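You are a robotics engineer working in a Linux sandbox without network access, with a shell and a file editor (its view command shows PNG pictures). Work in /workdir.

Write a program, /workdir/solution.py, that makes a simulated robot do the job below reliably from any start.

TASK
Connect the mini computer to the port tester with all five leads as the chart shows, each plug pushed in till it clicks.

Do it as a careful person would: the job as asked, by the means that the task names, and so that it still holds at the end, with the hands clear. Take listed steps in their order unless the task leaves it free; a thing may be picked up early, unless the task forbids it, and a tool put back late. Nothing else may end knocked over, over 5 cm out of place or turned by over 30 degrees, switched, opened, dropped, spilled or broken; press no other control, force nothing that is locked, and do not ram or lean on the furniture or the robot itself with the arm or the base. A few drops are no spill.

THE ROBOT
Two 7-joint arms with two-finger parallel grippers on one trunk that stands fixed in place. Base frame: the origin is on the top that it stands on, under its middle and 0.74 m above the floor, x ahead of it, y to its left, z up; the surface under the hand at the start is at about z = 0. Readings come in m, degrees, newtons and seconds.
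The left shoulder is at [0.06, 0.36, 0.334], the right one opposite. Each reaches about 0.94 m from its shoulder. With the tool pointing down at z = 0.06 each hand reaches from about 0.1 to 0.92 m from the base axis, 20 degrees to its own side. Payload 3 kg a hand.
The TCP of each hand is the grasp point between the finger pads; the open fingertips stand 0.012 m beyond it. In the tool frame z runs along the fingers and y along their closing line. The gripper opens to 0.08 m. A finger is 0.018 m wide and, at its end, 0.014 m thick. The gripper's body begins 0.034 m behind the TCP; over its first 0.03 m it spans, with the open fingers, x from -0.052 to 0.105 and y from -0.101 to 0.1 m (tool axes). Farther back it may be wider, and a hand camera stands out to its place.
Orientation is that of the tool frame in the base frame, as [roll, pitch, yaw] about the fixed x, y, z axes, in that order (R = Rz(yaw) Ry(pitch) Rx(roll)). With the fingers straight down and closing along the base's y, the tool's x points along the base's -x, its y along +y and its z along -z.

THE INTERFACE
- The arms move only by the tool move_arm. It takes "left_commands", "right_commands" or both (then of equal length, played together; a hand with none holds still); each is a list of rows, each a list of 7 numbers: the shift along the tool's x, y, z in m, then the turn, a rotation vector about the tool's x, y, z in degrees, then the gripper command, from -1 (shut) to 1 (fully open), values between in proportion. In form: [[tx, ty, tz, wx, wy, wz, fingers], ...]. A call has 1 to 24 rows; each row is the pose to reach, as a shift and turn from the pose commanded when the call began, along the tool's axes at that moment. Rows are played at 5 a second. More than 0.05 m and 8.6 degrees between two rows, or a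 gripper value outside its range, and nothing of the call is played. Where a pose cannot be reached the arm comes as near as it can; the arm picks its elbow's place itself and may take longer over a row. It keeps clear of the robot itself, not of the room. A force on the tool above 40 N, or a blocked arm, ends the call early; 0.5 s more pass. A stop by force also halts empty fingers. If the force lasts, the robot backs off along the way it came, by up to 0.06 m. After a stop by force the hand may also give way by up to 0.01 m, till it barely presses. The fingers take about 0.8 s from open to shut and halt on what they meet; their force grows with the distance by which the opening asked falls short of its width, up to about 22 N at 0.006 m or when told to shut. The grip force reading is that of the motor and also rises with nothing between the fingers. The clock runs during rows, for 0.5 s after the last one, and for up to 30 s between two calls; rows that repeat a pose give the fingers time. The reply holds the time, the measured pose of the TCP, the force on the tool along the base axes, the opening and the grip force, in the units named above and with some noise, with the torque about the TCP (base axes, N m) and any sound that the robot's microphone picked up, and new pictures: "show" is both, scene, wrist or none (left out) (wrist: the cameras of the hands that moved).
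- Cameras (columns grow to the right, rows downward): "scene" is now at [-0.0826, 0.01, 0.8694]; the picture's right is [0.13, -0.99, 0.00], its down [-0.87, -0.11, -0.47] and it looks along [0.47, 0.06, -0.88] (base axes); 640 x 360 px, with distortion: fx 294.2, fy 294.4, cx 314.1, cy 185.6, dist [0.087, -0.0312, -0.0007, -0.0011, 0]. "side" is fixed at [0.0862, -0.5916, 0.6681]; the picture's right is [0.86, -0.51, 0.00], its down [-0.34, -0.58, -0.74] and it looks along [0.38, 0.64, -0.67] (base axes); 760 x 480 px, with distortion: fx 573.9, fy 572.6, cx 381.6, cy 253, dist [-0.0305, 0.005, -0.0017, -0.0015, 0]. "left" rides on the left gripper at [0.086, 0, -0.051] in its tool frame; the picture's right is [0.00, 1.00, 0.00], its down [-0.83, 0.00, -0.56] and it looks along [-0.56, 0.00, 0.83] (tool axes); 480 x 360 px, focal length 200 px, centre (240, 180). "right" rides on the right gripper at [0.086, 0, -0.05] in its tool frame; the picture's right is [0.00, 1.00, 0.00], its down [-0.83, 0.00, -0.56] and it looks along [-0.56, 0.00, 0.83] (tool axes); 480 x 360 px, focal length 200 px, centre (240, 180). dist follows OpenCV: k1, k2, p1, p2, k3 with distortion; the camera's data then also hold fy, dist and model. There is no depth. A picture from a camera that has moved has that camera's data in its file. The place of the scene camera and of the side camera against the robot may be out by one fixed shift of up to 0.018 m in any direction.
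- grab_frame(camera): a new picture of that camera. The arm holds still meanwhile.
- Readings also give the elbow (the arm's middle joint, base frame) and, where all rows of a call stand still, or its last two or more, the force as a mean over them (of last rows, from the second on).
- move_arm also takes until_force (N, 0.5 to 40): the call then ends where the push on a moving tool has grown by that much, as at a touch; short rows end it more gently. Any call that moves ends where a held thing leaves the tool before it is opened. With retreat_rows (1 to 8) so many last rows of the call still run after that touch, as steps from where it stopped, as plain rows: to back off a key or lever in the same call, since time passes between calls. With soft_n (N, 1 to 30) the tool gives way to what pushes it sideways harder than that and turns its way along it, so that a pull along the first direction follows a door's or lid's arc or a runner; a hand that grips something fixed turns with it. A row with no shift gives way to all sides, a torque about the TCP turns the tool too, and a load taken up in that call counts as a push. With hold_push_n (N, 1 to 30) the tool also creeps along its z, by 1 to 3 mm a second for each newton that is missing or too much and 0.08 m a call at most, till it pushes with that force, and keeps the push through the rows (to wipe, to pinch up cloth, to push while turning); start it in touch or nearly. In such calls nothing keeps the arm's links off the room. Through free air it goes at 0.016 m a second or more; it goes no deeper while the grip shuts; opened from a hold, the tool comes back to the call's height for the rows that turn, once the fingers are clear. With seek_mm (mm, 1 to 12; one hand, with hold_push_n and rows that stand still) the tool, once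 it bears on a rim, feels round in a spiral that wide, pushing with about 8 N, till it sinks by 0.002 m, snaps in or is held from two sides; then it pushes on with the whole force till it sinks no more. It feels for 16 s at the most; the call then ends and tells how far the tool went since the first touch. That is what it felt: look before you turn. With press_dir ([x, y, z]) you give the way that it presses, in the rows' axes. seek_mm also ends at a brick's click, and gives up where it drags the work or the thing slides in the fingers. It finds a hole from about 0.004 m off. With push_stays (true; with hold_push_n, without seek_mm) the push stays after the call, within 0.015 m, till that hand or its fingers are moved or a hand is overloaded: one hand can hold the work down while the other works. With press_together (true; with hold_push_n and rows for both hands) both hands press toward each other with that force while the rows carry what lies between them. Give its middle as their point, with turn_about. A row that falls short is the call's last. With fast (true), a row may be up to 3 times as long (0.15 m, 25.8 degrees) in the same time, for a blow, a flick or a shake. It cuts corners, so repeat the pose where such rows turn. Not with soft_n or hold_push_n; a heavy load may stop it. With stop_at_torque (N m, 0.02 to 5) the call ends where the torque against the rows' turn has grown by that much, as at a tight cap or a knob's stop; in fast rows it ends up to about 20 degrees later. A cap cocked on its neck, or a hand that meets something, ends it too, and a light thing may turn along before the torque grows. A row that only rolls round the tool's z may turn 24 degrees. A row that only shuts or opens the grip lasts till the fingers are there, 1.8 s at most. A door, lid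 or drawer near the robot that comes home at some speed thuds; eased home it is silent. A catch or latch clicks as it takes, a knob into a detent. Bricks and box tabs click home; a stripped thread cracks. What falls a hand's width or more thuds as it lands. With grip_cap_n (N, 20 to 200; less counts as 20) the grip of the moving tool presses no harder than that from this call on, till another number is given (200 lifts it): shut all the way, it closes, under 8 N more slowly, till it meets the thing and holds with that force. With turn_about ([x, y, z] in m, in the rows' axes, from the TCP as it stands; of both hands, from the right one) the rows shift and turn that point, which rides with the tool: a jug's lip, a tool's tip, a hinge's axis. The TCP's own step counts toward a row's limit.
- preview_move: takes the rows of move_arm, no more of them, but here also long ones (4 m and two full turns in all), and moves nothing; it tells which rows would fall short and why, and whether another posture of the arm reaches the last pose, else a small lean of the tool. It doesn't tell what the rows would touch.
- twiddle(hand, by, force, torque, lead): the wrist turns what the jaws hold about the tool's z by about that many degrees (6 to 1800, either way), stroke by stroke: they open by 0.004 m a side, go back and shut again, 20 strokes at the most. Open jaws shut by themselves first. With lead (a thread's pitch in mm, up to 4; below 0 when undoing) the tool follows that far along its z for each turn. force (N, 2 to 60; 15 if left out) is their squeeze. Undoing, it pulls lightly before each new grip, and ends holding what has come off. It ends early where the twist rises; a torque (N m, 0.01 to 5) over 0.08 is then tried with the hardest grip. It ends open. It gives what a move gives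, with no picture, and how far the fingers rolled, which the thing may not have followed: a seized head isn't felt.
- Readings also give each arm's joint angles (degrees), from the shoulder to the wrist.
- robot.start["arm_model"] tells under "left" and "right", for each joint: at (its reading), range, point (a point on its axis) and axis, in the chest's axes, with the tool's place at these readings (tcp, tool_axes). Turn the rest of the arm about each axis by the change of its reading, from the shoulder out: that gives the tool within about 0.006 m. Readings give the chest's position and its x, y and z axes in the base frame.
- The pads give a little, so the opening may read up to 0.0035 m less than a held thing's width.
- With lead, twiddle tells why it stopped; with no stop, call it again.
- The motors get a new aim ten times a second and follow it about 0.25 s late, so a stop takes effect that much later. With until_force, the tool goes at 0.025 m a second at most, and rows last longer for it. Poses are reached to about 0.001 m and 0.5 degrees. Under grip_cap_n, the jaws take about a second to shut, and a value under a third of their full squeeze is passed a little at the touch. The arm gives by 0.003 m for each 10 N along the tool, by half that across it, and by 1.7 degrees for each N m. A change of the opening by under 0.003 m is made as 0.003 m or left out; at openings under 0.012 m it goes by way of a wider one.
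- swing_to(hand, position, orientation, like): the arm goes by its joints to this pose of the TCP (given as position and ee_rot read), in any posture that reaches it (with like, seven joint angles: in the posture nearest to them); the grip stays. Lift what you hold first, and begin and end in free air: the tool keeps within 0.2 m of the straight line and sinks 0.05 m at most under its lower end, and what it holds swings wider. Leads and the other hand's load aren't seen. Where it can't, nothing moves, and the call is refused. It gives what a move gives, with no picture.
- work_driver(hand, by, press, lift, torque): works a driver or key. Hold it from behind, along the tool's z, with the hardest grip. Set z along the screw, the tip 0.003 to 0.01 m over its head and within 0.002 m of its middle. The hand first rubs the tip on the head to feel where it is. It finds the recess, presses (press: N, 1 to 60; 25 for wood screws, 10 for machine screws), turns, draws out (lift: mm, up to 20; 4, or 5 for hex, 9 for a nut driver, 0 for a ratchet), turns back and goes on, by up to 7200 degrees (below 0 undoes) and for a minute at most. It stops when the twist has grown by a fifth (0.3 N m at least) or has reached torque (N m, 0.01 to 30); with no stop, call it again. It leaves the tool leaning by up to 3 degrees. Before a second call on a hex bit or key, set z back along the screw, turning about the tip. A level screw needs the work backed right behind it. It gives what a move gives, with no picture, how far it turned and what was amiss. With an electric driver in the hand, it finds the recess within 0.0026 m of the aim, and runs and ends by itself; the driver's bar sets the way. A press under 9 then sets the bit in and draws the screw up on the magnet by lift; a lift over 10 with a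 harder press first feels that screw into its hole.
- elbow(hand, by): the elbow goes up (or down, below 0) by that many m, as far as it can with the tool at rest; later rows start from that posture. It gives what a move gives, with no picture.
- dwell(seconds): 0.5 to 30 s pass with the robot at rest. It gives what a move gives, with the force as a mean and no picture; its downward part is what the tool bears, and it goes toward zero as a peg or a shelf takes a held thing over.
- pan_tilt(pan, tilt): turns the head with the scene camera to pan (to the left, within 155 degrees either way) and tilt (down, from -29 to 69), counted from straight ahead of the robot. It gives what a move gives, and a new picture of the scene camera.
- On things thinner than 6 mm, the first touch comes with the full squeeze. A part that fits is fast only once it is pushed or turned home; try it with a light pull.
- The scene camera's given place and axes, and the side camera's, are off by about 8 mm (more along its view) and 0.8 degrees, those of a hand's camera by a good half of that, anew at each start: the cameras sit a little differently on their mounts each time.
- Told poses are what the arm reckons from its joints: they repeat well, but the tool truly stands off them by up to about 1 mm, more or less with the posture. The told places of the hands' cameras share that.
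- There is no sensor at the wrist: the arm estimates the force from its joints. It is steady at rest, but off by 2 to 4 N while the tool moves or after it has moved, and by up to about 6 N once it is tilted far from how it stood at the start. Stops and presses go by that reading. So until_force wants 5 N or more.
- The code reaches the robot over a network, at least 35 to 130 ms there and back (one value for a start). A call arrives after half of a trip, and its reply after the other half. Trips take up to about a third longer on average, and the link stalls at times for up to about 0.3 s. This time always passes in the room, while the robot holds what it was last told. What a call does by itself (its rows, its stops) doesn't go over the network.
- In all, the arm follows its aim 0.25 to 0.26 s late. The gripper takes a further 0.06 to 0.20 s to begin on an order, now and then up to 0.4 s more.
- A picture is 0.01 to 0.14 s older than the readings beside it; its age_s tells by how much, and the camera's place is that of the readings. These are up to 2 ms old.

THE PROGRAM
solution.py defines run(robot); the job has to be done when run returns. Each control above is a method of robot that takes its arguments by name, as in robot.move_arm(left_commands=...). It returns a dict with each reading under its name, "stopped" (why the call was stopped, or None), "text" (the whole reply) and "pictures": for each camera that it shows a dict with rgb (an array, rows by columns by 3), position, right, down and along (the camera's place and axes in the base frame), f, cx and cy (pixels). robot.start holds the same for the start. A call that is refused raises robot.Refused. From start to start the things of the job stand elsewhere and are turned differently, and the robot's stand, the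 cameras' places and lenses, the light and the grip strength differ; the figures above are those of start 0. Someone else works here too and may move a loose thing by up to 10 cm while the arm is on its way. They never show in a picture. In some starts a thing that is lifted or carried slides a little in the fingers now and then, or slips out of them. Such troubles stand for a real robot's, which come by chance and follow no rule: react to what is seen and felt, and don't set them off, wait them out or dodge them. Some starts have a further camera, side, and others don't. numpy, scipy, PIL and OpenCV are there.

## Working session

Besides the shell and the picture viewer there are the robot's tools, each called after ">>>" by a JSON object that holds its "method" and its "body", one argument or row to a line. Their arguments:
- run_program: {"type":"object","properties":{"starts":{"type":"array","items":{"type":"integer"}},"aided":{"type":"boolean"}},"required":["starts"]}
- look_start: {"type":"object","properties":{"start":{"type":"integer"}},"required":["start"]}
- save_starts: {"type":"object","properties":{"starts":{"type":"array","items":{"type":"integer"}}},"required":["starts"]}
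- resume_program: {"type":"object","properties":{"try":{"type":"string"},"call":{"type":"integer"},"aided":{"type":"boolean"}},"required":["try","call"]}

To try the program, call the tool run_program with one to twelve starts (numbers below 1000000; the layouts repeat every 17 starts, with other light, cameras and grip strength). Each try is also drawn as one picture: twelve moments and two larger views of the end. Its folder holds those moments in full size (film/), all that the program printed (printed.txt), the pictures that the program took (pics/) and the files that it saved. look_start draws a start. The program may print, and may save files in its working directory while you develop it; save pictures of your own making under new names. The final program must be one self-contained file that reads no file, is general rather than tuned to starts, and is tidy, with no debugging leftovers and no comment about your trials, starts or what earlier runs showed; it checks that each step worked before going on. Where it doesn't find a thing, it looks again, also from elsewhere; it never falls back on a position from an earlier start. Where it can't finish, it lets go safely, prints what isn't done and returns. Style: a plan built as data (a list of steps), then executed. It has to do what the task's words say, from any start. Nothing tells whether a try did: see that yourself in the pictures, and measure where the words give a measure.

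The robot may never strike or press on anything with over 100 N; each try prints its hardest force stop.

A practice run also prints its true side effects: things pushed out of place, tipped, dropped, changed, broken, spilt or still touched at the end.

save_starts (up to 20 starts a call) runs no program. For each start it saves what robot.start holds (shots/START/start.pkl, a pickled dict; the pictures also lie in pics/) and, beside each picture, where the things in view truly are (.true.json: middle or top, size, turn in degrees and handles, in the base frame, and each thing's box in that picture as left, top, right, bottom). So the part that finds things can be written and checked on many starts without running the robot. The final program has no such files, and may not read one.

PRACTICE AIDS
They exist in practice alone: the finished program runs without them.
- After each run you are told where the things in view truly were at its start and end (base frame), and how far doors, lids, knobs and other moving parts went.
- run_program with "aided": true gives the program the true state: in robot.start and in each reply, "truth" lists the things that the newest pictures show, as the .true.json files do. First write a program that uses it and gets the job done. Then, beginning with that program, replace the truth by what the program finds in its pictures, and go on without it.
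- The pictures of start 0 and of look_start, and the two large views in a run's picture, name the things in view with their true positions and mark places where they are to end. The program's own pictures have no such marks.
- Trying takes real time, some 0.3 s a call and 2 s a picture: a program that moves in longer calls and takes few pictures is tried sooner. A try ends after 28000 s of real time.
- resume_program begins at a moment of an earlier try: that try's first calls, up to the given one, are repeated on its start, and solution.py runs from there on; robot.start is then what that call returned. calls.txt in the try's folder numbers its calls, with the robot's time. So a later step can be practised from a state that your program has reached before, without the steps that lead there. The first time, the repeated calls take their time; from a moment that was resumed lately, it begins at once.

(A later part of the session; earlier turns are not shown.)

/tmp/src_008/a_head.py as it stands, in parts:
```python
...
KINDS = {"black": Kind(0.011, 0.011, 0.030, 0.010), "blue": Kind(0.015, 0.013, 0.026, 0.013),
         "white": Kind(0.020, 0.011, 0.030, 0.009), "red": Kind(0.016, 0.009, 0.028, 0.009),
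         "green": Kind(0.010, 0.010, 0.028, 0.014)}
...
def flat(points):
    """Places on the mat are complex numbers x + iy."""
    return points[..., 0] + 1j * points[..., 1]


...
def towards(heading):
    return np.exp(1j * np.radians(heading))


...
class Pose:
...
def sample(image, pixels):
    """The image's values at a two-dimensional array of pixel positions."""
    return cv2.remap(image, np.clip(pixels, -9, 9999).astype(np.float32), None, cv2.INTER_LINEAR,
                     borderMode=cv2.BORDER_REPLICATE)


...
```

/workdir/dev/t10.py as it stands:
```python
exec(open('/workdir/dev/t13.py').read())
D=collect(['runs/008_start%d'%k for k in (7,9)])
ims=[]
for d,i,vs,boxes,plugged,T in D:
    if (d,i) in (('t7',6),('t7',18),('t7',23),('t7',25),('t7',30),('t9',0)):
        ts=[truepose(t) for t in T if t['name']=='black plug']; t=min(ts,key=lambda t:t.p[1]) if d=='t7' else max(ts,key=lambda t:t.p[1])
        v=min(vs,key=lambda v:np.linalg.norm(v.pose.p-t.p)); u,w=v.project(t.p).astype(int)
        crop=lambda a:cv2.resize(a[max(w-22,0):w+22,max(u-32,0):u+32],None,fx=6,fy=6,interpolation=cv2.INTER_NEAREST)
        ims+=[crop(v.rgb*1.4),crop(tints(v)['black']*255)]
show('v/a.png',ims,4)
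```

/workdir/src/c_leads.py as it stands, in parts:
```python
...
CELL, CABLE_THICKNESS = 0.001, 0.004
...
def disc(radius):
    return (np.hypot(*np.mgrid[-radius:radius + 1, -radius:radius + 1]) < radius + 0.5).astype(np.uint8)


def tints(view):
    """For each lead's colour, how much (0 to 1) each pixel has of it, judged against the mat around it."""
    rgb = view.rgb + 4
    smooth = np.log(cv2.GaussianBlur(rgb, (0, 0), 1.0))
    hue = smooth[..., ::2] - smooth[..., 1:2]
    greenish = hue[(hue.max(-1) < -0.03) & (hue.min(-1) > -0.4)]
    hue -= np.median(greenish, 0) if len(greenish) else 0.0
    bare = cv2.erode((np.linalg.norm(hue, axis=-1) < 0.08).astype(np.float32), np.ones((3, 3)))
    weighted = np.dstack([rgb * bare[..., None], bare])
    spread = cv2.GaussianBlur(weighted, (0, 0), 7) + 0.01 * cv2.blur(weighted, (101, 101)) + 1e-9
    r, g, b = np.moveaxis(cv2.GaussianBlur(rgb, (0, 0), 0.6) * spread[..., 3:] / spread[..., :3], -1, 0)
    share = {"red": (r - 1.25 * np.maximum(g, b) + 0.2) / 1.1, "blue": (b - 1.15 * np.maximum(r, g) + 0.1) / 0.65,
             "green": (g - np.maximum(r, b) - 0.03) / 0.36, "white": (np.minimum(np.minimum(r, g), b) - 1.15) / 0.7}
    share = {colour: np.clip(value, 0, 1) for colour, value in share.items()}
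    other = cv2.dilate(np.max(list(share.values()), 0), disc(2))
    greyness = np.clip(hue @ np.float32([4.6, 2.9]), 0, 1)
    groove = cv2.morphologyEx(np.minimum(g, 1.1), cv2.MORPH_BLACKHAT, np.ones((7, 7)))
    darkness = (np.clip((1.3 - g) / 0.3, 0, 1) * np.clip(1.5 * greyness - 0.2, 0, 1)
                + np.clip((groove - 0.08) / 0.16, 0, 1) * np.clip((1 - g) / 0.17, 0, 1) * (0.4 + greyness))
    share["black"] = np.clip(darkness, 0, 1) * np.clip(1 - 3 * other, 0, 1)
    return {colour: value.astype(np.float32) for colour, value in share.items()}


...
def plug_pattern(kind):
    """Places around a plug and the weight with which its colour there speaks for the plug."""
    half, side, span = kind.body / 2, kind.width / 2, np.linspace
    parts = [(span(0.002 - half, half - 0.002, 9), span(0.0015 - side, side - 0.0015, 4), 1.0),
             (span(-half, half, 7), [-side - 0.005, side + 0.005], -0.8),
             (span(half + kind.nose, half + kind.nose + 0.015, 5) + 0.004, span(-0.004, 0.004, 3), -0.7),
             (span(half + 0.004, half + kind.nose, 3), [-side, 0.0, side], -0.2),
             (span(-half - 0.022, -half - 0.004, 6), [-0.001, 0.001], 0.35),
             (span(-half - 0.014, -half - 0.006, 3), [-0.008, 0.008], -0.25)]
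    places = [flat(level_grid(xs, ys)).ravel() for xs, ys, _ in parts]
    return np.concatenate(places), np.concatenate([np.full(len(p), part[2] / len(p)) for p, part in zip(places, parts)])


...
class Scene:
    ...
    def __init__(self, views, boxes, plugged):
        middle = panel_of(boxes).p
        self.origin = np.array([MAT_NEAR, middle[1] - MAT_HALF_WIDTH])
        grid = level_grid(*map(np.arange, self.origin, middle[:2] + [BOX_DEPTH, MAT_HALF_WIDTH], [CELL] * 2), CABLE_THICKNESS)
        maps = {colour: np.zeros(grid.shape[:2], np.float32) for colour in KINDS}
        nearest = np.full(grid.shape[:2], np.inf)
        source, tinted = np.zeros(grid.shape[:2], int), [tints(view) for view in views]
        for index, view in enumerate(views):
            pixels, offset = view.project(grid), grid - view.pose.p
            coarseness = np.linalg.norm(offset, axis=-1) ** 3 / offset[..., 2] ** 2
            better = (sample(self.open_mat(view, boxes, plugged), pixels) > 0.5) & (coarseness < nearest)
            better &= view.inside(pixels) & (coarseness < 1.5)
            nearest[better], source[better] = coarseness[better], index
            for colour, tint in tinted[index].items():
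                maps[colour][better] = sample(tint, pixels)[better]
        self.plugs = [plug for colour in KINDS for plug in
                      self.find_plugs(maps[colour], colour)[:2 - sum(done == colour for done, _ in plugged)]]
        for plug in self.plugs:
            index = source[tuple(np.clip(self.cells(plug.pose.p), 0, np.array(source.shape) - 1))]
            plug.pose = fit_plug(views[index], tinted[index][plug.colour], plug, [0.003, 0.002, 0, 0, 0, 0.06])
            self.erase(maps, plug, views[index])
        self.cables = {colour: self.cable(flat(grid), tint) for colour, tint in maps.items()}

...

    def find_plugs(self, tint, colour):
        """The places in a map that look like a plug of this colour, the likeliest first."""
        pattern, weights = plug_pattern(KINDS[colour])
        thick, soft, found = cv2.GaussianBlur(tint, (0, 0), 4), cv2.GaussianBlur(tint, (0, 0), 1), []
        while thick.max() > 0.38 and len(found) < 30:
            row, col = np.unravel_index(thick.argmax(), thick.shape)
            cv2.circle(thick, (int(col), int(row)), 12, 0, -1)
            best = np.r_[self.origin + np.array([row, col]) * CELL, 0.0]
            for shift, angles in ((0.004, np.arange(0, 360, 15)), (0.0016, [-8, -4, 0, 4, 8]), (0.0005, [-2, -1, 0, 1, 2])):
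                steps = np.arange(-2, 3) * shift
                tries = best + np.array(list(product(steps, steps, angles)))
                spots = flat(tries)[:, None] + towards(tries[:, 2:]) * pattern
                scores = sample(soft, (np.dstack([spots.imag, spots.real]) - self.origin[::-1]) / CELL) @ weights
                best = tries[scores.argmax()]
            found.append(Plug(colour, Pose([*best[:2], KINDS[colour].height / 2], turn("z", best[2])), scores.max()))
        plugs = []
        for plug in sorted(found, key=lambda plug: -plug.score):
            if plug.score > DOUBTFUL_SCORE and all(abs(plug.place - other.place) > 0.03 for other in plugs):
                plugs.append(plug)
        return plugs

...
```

View /workdir/v/a.png

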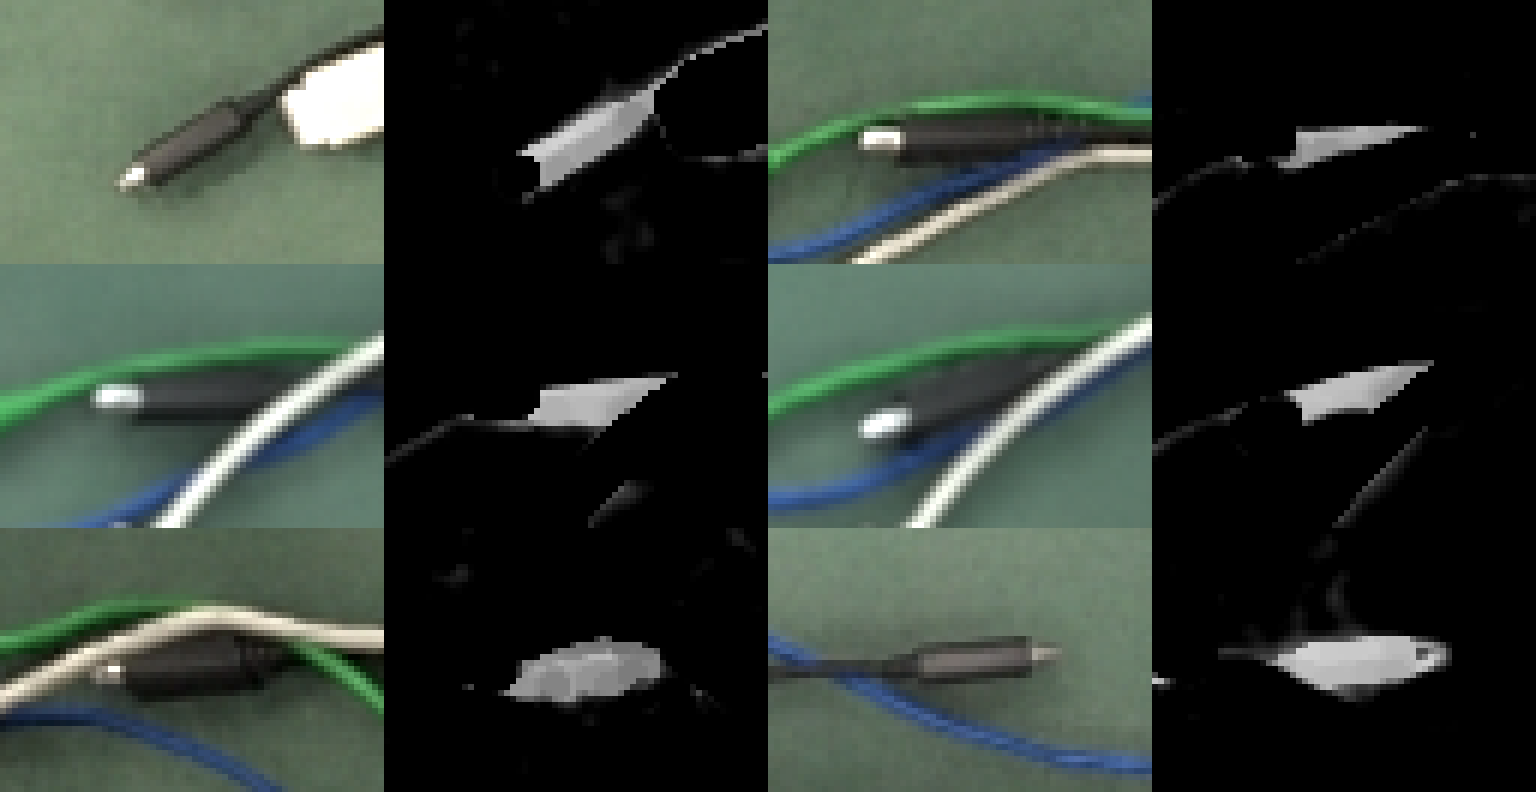

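```bash
cd /workdir; python - <<'E'
p='src/c_leads.py'; s=open(p).read()
s=s.replace("    other = cv2.dilate(np.max(list(share.values()), 0), disc(2))\n","    other = np.clip(3 * np.max(list(share.values()), 0), 0, 1)\n    fringe = cv2.dilate(other, disc(2)) * np.clip((np.maximum(np.maximum(r, g), b) - 0.62) / 0.15, 0, 1)\n")
s=s.replace('''share["black"] = np.clip(darkness, 0, 1) * np.clip(1 - 3 * other, 0, 1)''','''share["black"] = np.clip(darkness, 0, 1) * (1 - np.maximum(other, fringe))''')
s=s.replace('''    parts = [(span(0.002 - half, half - 0.002, 9), span(0.0015 - side, side - 0.0015, 4), 1.0),
''','''    parts = [(span(0.002 - half, half - 0.002, 9), [0.0015 - side, side - 0.0015], 0.85),
             (span(0.002 - half, half - 0.002, 9), [-side / 3, side / 3], 0.2),
''')
s=s.replace("span(-0.004, 0.004, 3), -0.7)","span(-0.003, 0.003, 3), -0.6)").replace("[-0.001, 0.001], 0.35)","[-0.001, 0.001], 0.3)")
s=s.replace("self.find_plugs(maps[colour], colour)[:2","self.find_plugs(maps, colour)[:2")
s=s.replace('''    def find_plugs(self, tint, colour):
        """The places in a map that look like a plug of this colour, the likeliest first."""
        pattern, weights = plug_pattern(KINDS[colour])
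        thick, soft, found = cv2.GaussianBlur(tint, (0, 0), 4), cv2.GaussianBlur(tint, (0, 0), 1), []
''','''    def find_plugs(self, maps, colour):
        """The places that look like a plug of this colour, the likeliest first; a black one's nose often shines."""
        kind, found = KINDS[colour], []
        pattern, weights = plug_pattern(kind)
        thick, soft = (cv2.GaussianBlur(maps[colour], (0, 0), blur) for blur in (4, 1))
        shine = cv2.GaussianBlur(maps["white"], (0, 0), 1.5) * (colour == "black")
''')
s=s.replace('''                spots = flat(tries)[:, None] + towards(tries[:, 2:]) * pattern
                scores = sample(soft, (np.dstack([spots.imag, spots.real]) - self.origin[::-1]) / CELL) @ weights
''','''                spots = flat(tries)[:, None] + towards(tries[:, 2:]) * np.r_[pattern, kind.body / 2 + kind.nose / 2]
                cells = (np.dstack([spots.imag, spots.real]) - self.origin[::-1]) / CELL
                scores = sample(soft, cells[:, :-1]) @ weights + 0.15 * sample(shine, cells[:, -1:])[:, 0]
''')
s=s.replace("Pose([*best[:2], KINDS[colour].height / 2]","Pose([*best[:2], kind.height / 2]")
open(p,'w').write(s)
E
python dev/t10.py; time python dev/t13.py runs/008_start{1,5,7,9,10}
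```

```text
black median 0.96 true [(0, 't7#24'), (0, 't7#30'), (0.66, 't7#31'), (0.67, 't7#23'), (0.72, 't7#18'), (0.73, 't7#26'), (0.73, 't7#32'), (0.78, 't7#29'), (0.79, 't7#25')] 
   false [(0.73, 't5#6'), (0.69, 't7#30'), (0.67, 't5#8'), (0.67, 't5#12'), (0.66, 't7#8'), (0.66, 't7#24')]
blue median 1.22 true [(1.15, 't1#0'), (1.15, 't1#6'), (1.15, 't7#29'), (1.17, 't1#4'), (1.18, 't1#10'), (1.18, 't1#2'), (1.18, 't7#1'), (1.18, 't7#11'), (1.18, 't7#12')] 
   false [(0.69, 't1#20'), (0.66, 't9#20'), (0.64, 't9#18'), (0.64, 't7#32'), (0.64, 't1#16'), (0.64, 't1#16')]
white median 1.2 true [(1.11, 't1#2'), (1.13, '10#0'), (1.13, 't9#2'), (1.14, 't1#0'), (1.14, 't7#7'), (1.14, 't9#0'), (1.15, '10#12'), (1.15, '10#2'), (1.15, 't1#4')] 
   false [(0.62, 't1#6'), (0.62, 't1#20'), (0.6, 't7#32'), (0.6, 't1#16'), (0.59, 't7#32'), (0.59, 't1#6')]
red median 1.21 true [(1.13, 't1#12'), (1.13, 't1#14'), (1.13, 't1#16'), (1.14, 't1#18'), (1.15, 't1#6'), (1.15, 't5#0'), (1.15, 't5#10'), (1.15, 't5#16'), (1.15, 't5#18')] 
   false [(0.63, '10#14'), (0.63, '10#12'), (0.62, 't5#26'), (0.62, '10#8'), (0.61, 't9#18'), (0.61, 't5#26')]
green median 1.24 true [(1.19, '10#2'), (1.19, 't1#10'), (1.19, 't5#2'), (1.19, 't9#6'), (1.2, 't1#10'), (1.2, 't1#2'), (1.2, 't1#8'), (1.2, 't5#0'), (1.2, 't5#4')] 
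   false [(1.01, 't1#20'), (0.95, 't5#14'), (0.94, 't5#16'), (0.92, 't9#10'), (0.9, 't9#18'), (0.88, 't9#20')]
real	0m45.208s
user	0m42.392s
sys	0m2.641s
```

View /workdir/v/a.png

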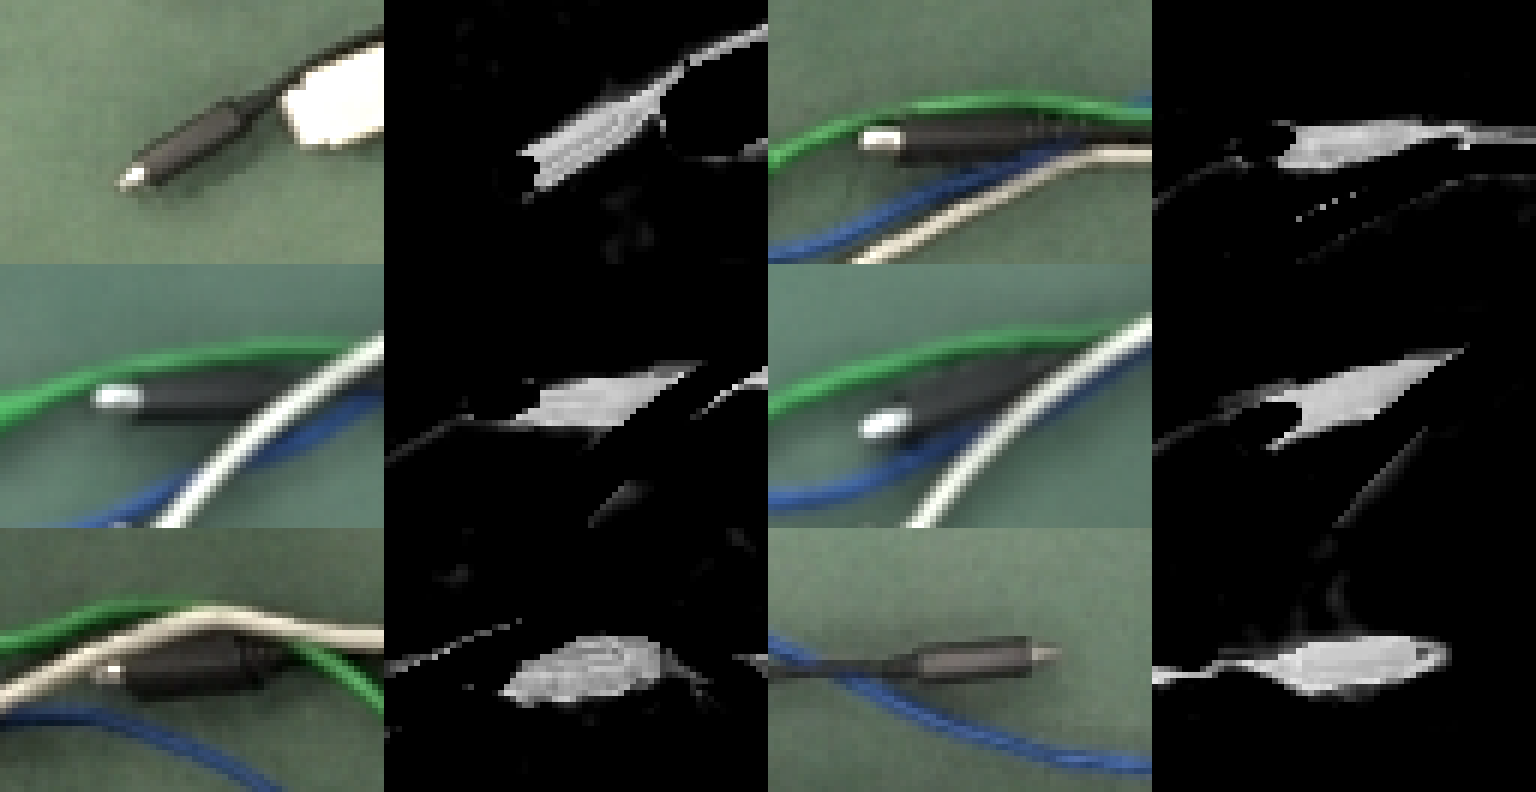

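```bash
cd /workdir; wc -l src/*.py dev/*.py; cat mk.sh; cat src/a_head.py src/b_panel.py
```

```text
  163 src/a_head.py
   98 src/b_panel.py
  207 src/c_leads.py
   58 src/d_room.py
  130 src/e_arm.py
  186 src/f_plan.py
  229 src/g_job.py
   87 dev/ba0.py
   39 dev/base.py
    5 dev/crop.py
    9 dev/lay.py
    8 dev/lg.py
   14 dev/lib.py
   12 dev/mos.py
    8 dev/rd.py
   26 dev/st.py
   13 dev/t1.py
   10 dev/t10.py
   27 dev/t11.py
   32 dev/t12.py
   33 dev/t13.py
   14 dev/t2.py
   28 dev/t3.py
   39 dev/t4.py
   11 dev/t5.py
   27 dev/t6.py
    9 dev/t7.py
   43 dev/t8.py
   17 dev/t9.py
   18 dev/util.py
   24 dev/watch.py
   65 dev/x_hook.py
   27 dev/x_main.py
   55 dev/x_slide.py
 1771 total
#!/bin/sh
cd /workdir; cat src/*.py dev/watch.py dev/${1:-x_main}.py > solution.py; python -m py_compile solution.py
"""Connect the mini computer to the port tester with the five leads.

Each hand camera is first calibrated on the ten sockets.  The mat is then surveyed from
above, a short plan (a list of steps) is made for the plug that lies best, and the plan is
executed with a check after every step.  This repeats until all ten plugs have clicked in.
"""
from collections import Counter, namedtuple
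from dataclasses import dataclass
from itertools import product

import cv2
import numpy as np
from scipy.optimize import least_squares
from scipy.spatial.transform import Rotation

# ---------------------------------------------------------------- the things of the job

HANDS = ("left", "right")
SIDE = {"left": 1, "right": -1}
OTHER = {"left": "right", "right": "left"}

CHART = {"black": "POWER", "blue": "NETWORK", "white": "SCREEN", "red": "USB", "green": "SOUND"}
HOLE_SIZE = {"POWER": (0.0066, None), "NETWORK": (0.0132, 0.0094), "SCREEN": (0.0152, 0.0059),
             "USB": (0.0135, 0.0059), "SOUND": (0.0046, None)}

Kind = namedtuple("Kind", "width height body nose")
KINDS = {"black": Kind(0.011, 0.011, 0.030, 0.010), "blue": Kind(0.015, 0.013, 0.026, 0.013),
         "white": Kind(0.020, 0.011, 0.030, 0.009), "red": Kind(0.016, 0.009, 0.028, 0.009),
         "green": Kind(0.010, 0.010, 0.028, 0.014)}

# A box's frame: origin on the mat under the middle of its front, x into the box, y to the left.
BOXES = {"computer": dict(y=0.112, height=0.056, hand="right",
                          ports=("POWER", "NETWORK", "SCREEN", "USB", "SOUND")),
         "tester": dict(y=-0.112, height=0.078, hand="left",
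                        ports=("SCREEN", "POWER", "SOUND", "NETWORK", "USB"))}
BOX_WIDTH, BOX_DEPTH = 0.2, 0.11
SOCKET_PITCH, SOCKET_HEIGHT = 0.036, 0.030
SOCKETS = {(name, port): np.array([0.0, (2 - i) * SOCKET_PITCH, SOCKET_HEIGHT])
           for name, box in BOXES.items() for i, port in enumerate(box["ports"])}

UP = np.array([0.0, 0.0, 1.0])


class Setback(Exception):
    """A step did not work; the hand lets go and the work is planned anew."""


# ---------------------------------------------------------------- geometry

def turn(axis, degrees):
    """The matrix of a turn about the x, y or z axis, or a stack of them for an array of angles."""
    return Rotation.from_rotvec(np.multiply.outer(degrees, np.eye(3)["xyz".index(axis)]), degrees=True).as_matrix()


def angle_between(a, b):
    return np.degrees(Rotation.from_matrix(a.T @ b).magnitude())


def wrap(degrees):
    return (degrees + 180.0) % 360.0 - 180.0


def flat(points):
    """Places on the mat are complex numbers x + iy."""
    return points[..., 0] + 1j * points[..., 1]


def raised(places, z):
    return np.stack(np.broadcast_arrays(np.real(places), np.imag(places), z), -1)


def towards(heading):
    return np.exp(1j * np.radians(heading))


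def tool_down(heading=0.0, lean=0.0):
    """Tool axes with the fingers down and the camera facing `heading`; `lean` tips the fingers that way."""
    return turn("z", heading) @ turn("y", -lean) @ np.diag([-1.0, 1.0, -1.0])


@dataclass
class Pose:
    p: np.ndarray
    R: np.ndarray

    def __post_init__(self):
        self.p = np.array(self.p, float)

    def __matmul__(self, other):
        return Pose(self.p + self.R @ other.p, self.R @ other.R)

    def inverse(self):
        return Pose(-self.R.T @ self.p, self.R.T)

    def apply(self, points):
        return np.asarray(points) @ self.R.T + self.p

    def local(self, points):
        return (np.asarray(points) - self.p) @ self.R

    def shifted(self, by):
        return Pose(self.p + by, self.R)

    def nudged(self, x):
        """This pose moved by a small shift x[:3] and turn x[3:6] in its own axes."""
        return self @ Pose(x[:3], Rotation.from_rotvec(x[3:6]).as_matrix())

    @property
    def heading(self):
        return np.degrees(np.arctan2(self.R[1, 0], self.R[0, 0]))


@dataclass
class View:
    """A picture of a hand camera with the camera's pose (x right, y down, z along the view)."""
    rgb: np.ndarray
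    pose: Pose
    f: float
    centre: np.ndarray

    @classmethod
    def of(cls, picture):
        u, _, vt = np.linalg.svd(np.stack([picture["right"], picture["down"], picture["along"]], 1))
        return cls(np.asarray(picture["rgb"], np.float32), Pose(picture["position"], u @ vt),
                   picture["f"], np.array([picture["cx"], picture["cy"]]) - 0.5)

    def remounted(self, mount):
        return View(self.rgb, self.pose.nudged(mount), self.f, self.centre)

    def project(self, points):
        q = self.pose.local(points)
        return self.f * q[..., :2] / np.maximum(q[..., 2:], 1e-4) + self.centre

    def on_level(self, pixels, z):
        """Where the rays through these pixels meet the height z."""
        q = (np.asarray(pixels, float) - self.centre) / self.f
        rays = np.concatenate([q, np.ones_like(q[..., :1])], -1) @ self.pose.R.T
        return self.pose.p + rays * ((z - self.pose.p[2]) / np.minimum(rays[..., 2:], -1e-4))

    def inside(self, pixels, border=2):
        h, w = self.rgb.shape[:2]
        u, v = pixels[..., 0], pixels[..., 1]
        return (u > border) & (u < w - 1 - border) & (v > border) & (v < h - 1 - border)


def sample(image, pixels):
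    """The image's values at a two-dimensional array of pixel positions."""
    return cv2.remap(image, np.clip(pixels, -9, 9999).astype(np.float32), None, cv2.INTER_LINEAR,
                     borderMode=cv2.BORDER_REPLICATE)


def face_grid(ys, zs):
    y, z = np.meshgrid(ys, zs)
    return np.stack([np.zeros_like(y), y, z], -1)


def level_grid(xs, ys, z=0.0):
    x, y = np.meshgrid(xs, ys, indexing="ij")
    return np.stack([x, y, np.full_like(x, z)], -1)


def corners(low, high):
    return np.array(list(product(*zip(low, high))))

# ---------------------------------------------------------------- finding the boxes and their sockets

def panel_of(boxes):
    """The frame midway between the two boxes' frames."""
    return Pose(np.mean([box.p for box in boxes.values()], 0), boxes["computer"].R)


def hole_shape(port, y, z):
    width, height = HOLE_SIZE[port]
    if height is None:
        return np.hypot(y, z) < width / 2
    return (abs(y) < width / 2) & (abs(z) < height / 2)


def face_pattern(points):
    """The brightness to expect on the front faces: dark case, beige case, pale strips, black holes."""
    y, z = points[..., 1], points[..., 2]
    pattern = np.full(y.shape, 0.3, np.float32)
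    for name, box in BOXES.items():
        pattern[abs(y - box["y"]) < BOX_WIDTH / 2] = 0.1 if name == "computer" else 0.65
        pattern[(abs(y - box["y"]) < 0.09) & (abs(z - SOCKET_HEIGHT) < 0.0095)] = 0.8
    for (name, port), place in SOCKETS.items():
        pattern[hole_shape(port, y - BOXES[name]["y"] - place[1], z - place[2])] = 0.1
    return pattern


def search_boxes(view):
    """The boxes' frames that best explain a view of both their fronts, and how well (up to 1)."""
    cell = 0.002
    half = BOXES["computer"]["y"] + BOX_WIDTH / 2
    fine = face_pattern(face_grid(np.arange(-half, half, cell / 4), np.arange(0.004, 0.048, cell / 4)))
    pattern = cv2.resize(cv2.GaussianBlur(fine, (0, 0), 3), None, fx=0.25, fy=0.25, interpolation=cv2.INTER_AREA)
    grey = np.sqrt(view.rgb.mean(2))
    ys, zs = np.arange(-0.5, 0.5, cell), np.arange(-0.01, 0.062, cell)
    grid = face_grid(ys, zs)

    def match(x, heading):
        frame = Pose([x, view.pose.p[1], 0.0], turn("z", heading))
        face = sample(grey, view.project(frame.apply(grid)))
        _, score, _, (col, row) = cv2.minMaxLoc(cv2.matchTemplate(face, pattern, cv2.TM_CCOEFF_NORMED))
        offset = [0.0, ys[col] + half - 0.375 * cell, zs[row] - 0.004 - 0.375 * cell]
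        return score, x, heading, Pose(frame.apply(offset), frame.R)

    first = lambda found: found[0]
    start = view.pose.p[0]
    _, x, heading, _ = max((match(x, a) for x in np.arange(start + 0.08, start + 0.42, 0.008)
                            for a in range(-20, 21, 2)), key=first)
    score, _, _, frame = max((match(x + dx, heading + da) for dx in np.arange(-0.008, 0.0081, 0.002)
                              for da in np.arange(-1.5, 1.6, 0.5)), key=first)
    return {name: Pose(frame.apply([0.0, box["y"], 0.0]), frame.R) for name, box in BOXES.items()}, score


def find_hole(view, grey, box, socket, reach):
    """The pixel of an empty socket's middle if it is seen within `reach` of where it should be."""
    cell = 0.0003
    place = SOCKETS[socket]
    ys, zs = np.arange(-44, 45) * cell, np.arange(-26, 27) * cell
    pad = int(reach / cell)
    grid = face_grid(np.arange(-44 - pad, 45 + pad) * cell, np.arange(-26 - pad, 27 + pad) * cell)
    pixels = view.project(box.apply(place + grid))
    if not view.inside(pixels[pad:-pad, pad:-pad]).all():
        return None
    pixel_size = view.pose.local(box.apply(place))[2] / view.f
    shape = hole_shape(socket[1], *np.meshgrid(ys, zs)).astype(np.float32)
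    pattern = -cv2.GaussianBlur(shape, (0, 0), 0.9 * pixel_size / cell)
    scores = cv2.matchTemplate(sample(grey, pixels), pattern, cv2.TM_CCOEFF_NORMED)
    _, score, _, (col, row) = cv2.minMaxLoc(scores)
    if score < 0.8 or not (0 < col < 2 * pad and 0 < row < 2 * pad):
        return None
    peak = lambda a, b, c: 0.5 * (a - c) / min(a - 2 * b + c, -1e-9)
    dy = (col - pad + peak(*scores[row, col - 1:col + 2])) * cell
    dz = (row - pad + peak(*scores[row - 1:row + 2, col])) * cell
    return view.project(box.apply(place + [0.0, dy, dz]))


def find_holes(view, boxes, reach, sockets=SOCKETS):
    grey = view.rgb.mean(2)
    found = {socket: find_hole(view, grey, boxes[socket[0]], socket, reach) for socket in sockets}
    return {socket: pixel for socket, pixel in found.items() if pixel is not None}


def calibrate(sightings, boxes, mount):
    """Fit the camera's place on its mount and the boxes' frames to (view, holes) pairs from one hand."""
    def frames(x):
        return {name: Pose([x[i], x[i + 1], x[6]], turn("z", np.degrees(x[i + 2]))) for name, i in zip(BOXES, (7, 10))}

    def misfit(x):
        now = frames(x)
        errors = [(view.remounted(x[:6]).project([now[s[0]].apply(SOCKETS[s]) for s in holes])
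                   - list(holes.values())).ravel() for view, holes in sightings if holes]
        apart = now["computer"].local(now["tester"].p)[:2] - [0.0, BOXES["tester"]["y"] - BOXES["computer"]["y"]]
        slack = np.r_[x[:7] / [0.005, 0.005, 0.009, 0.01, 0.01, 0.01, 0.001], apart / 0.002, (x[9] - x[12]) / 0.01]
        return np.concatenate(errors + [0.3 * slack])

    guess = np.concatenate([mount, [0.0]] + [np.r_[box.p[:2], np.radians(box.heading)] for box in boxes.values()])
    fit = least_squares(misfit, guess, loss="soft_l1", f_scale=0.4, x_scale=0.001)
    return frames(fit.x), fit.x[:6], np.median(abs(fit.fun))
```

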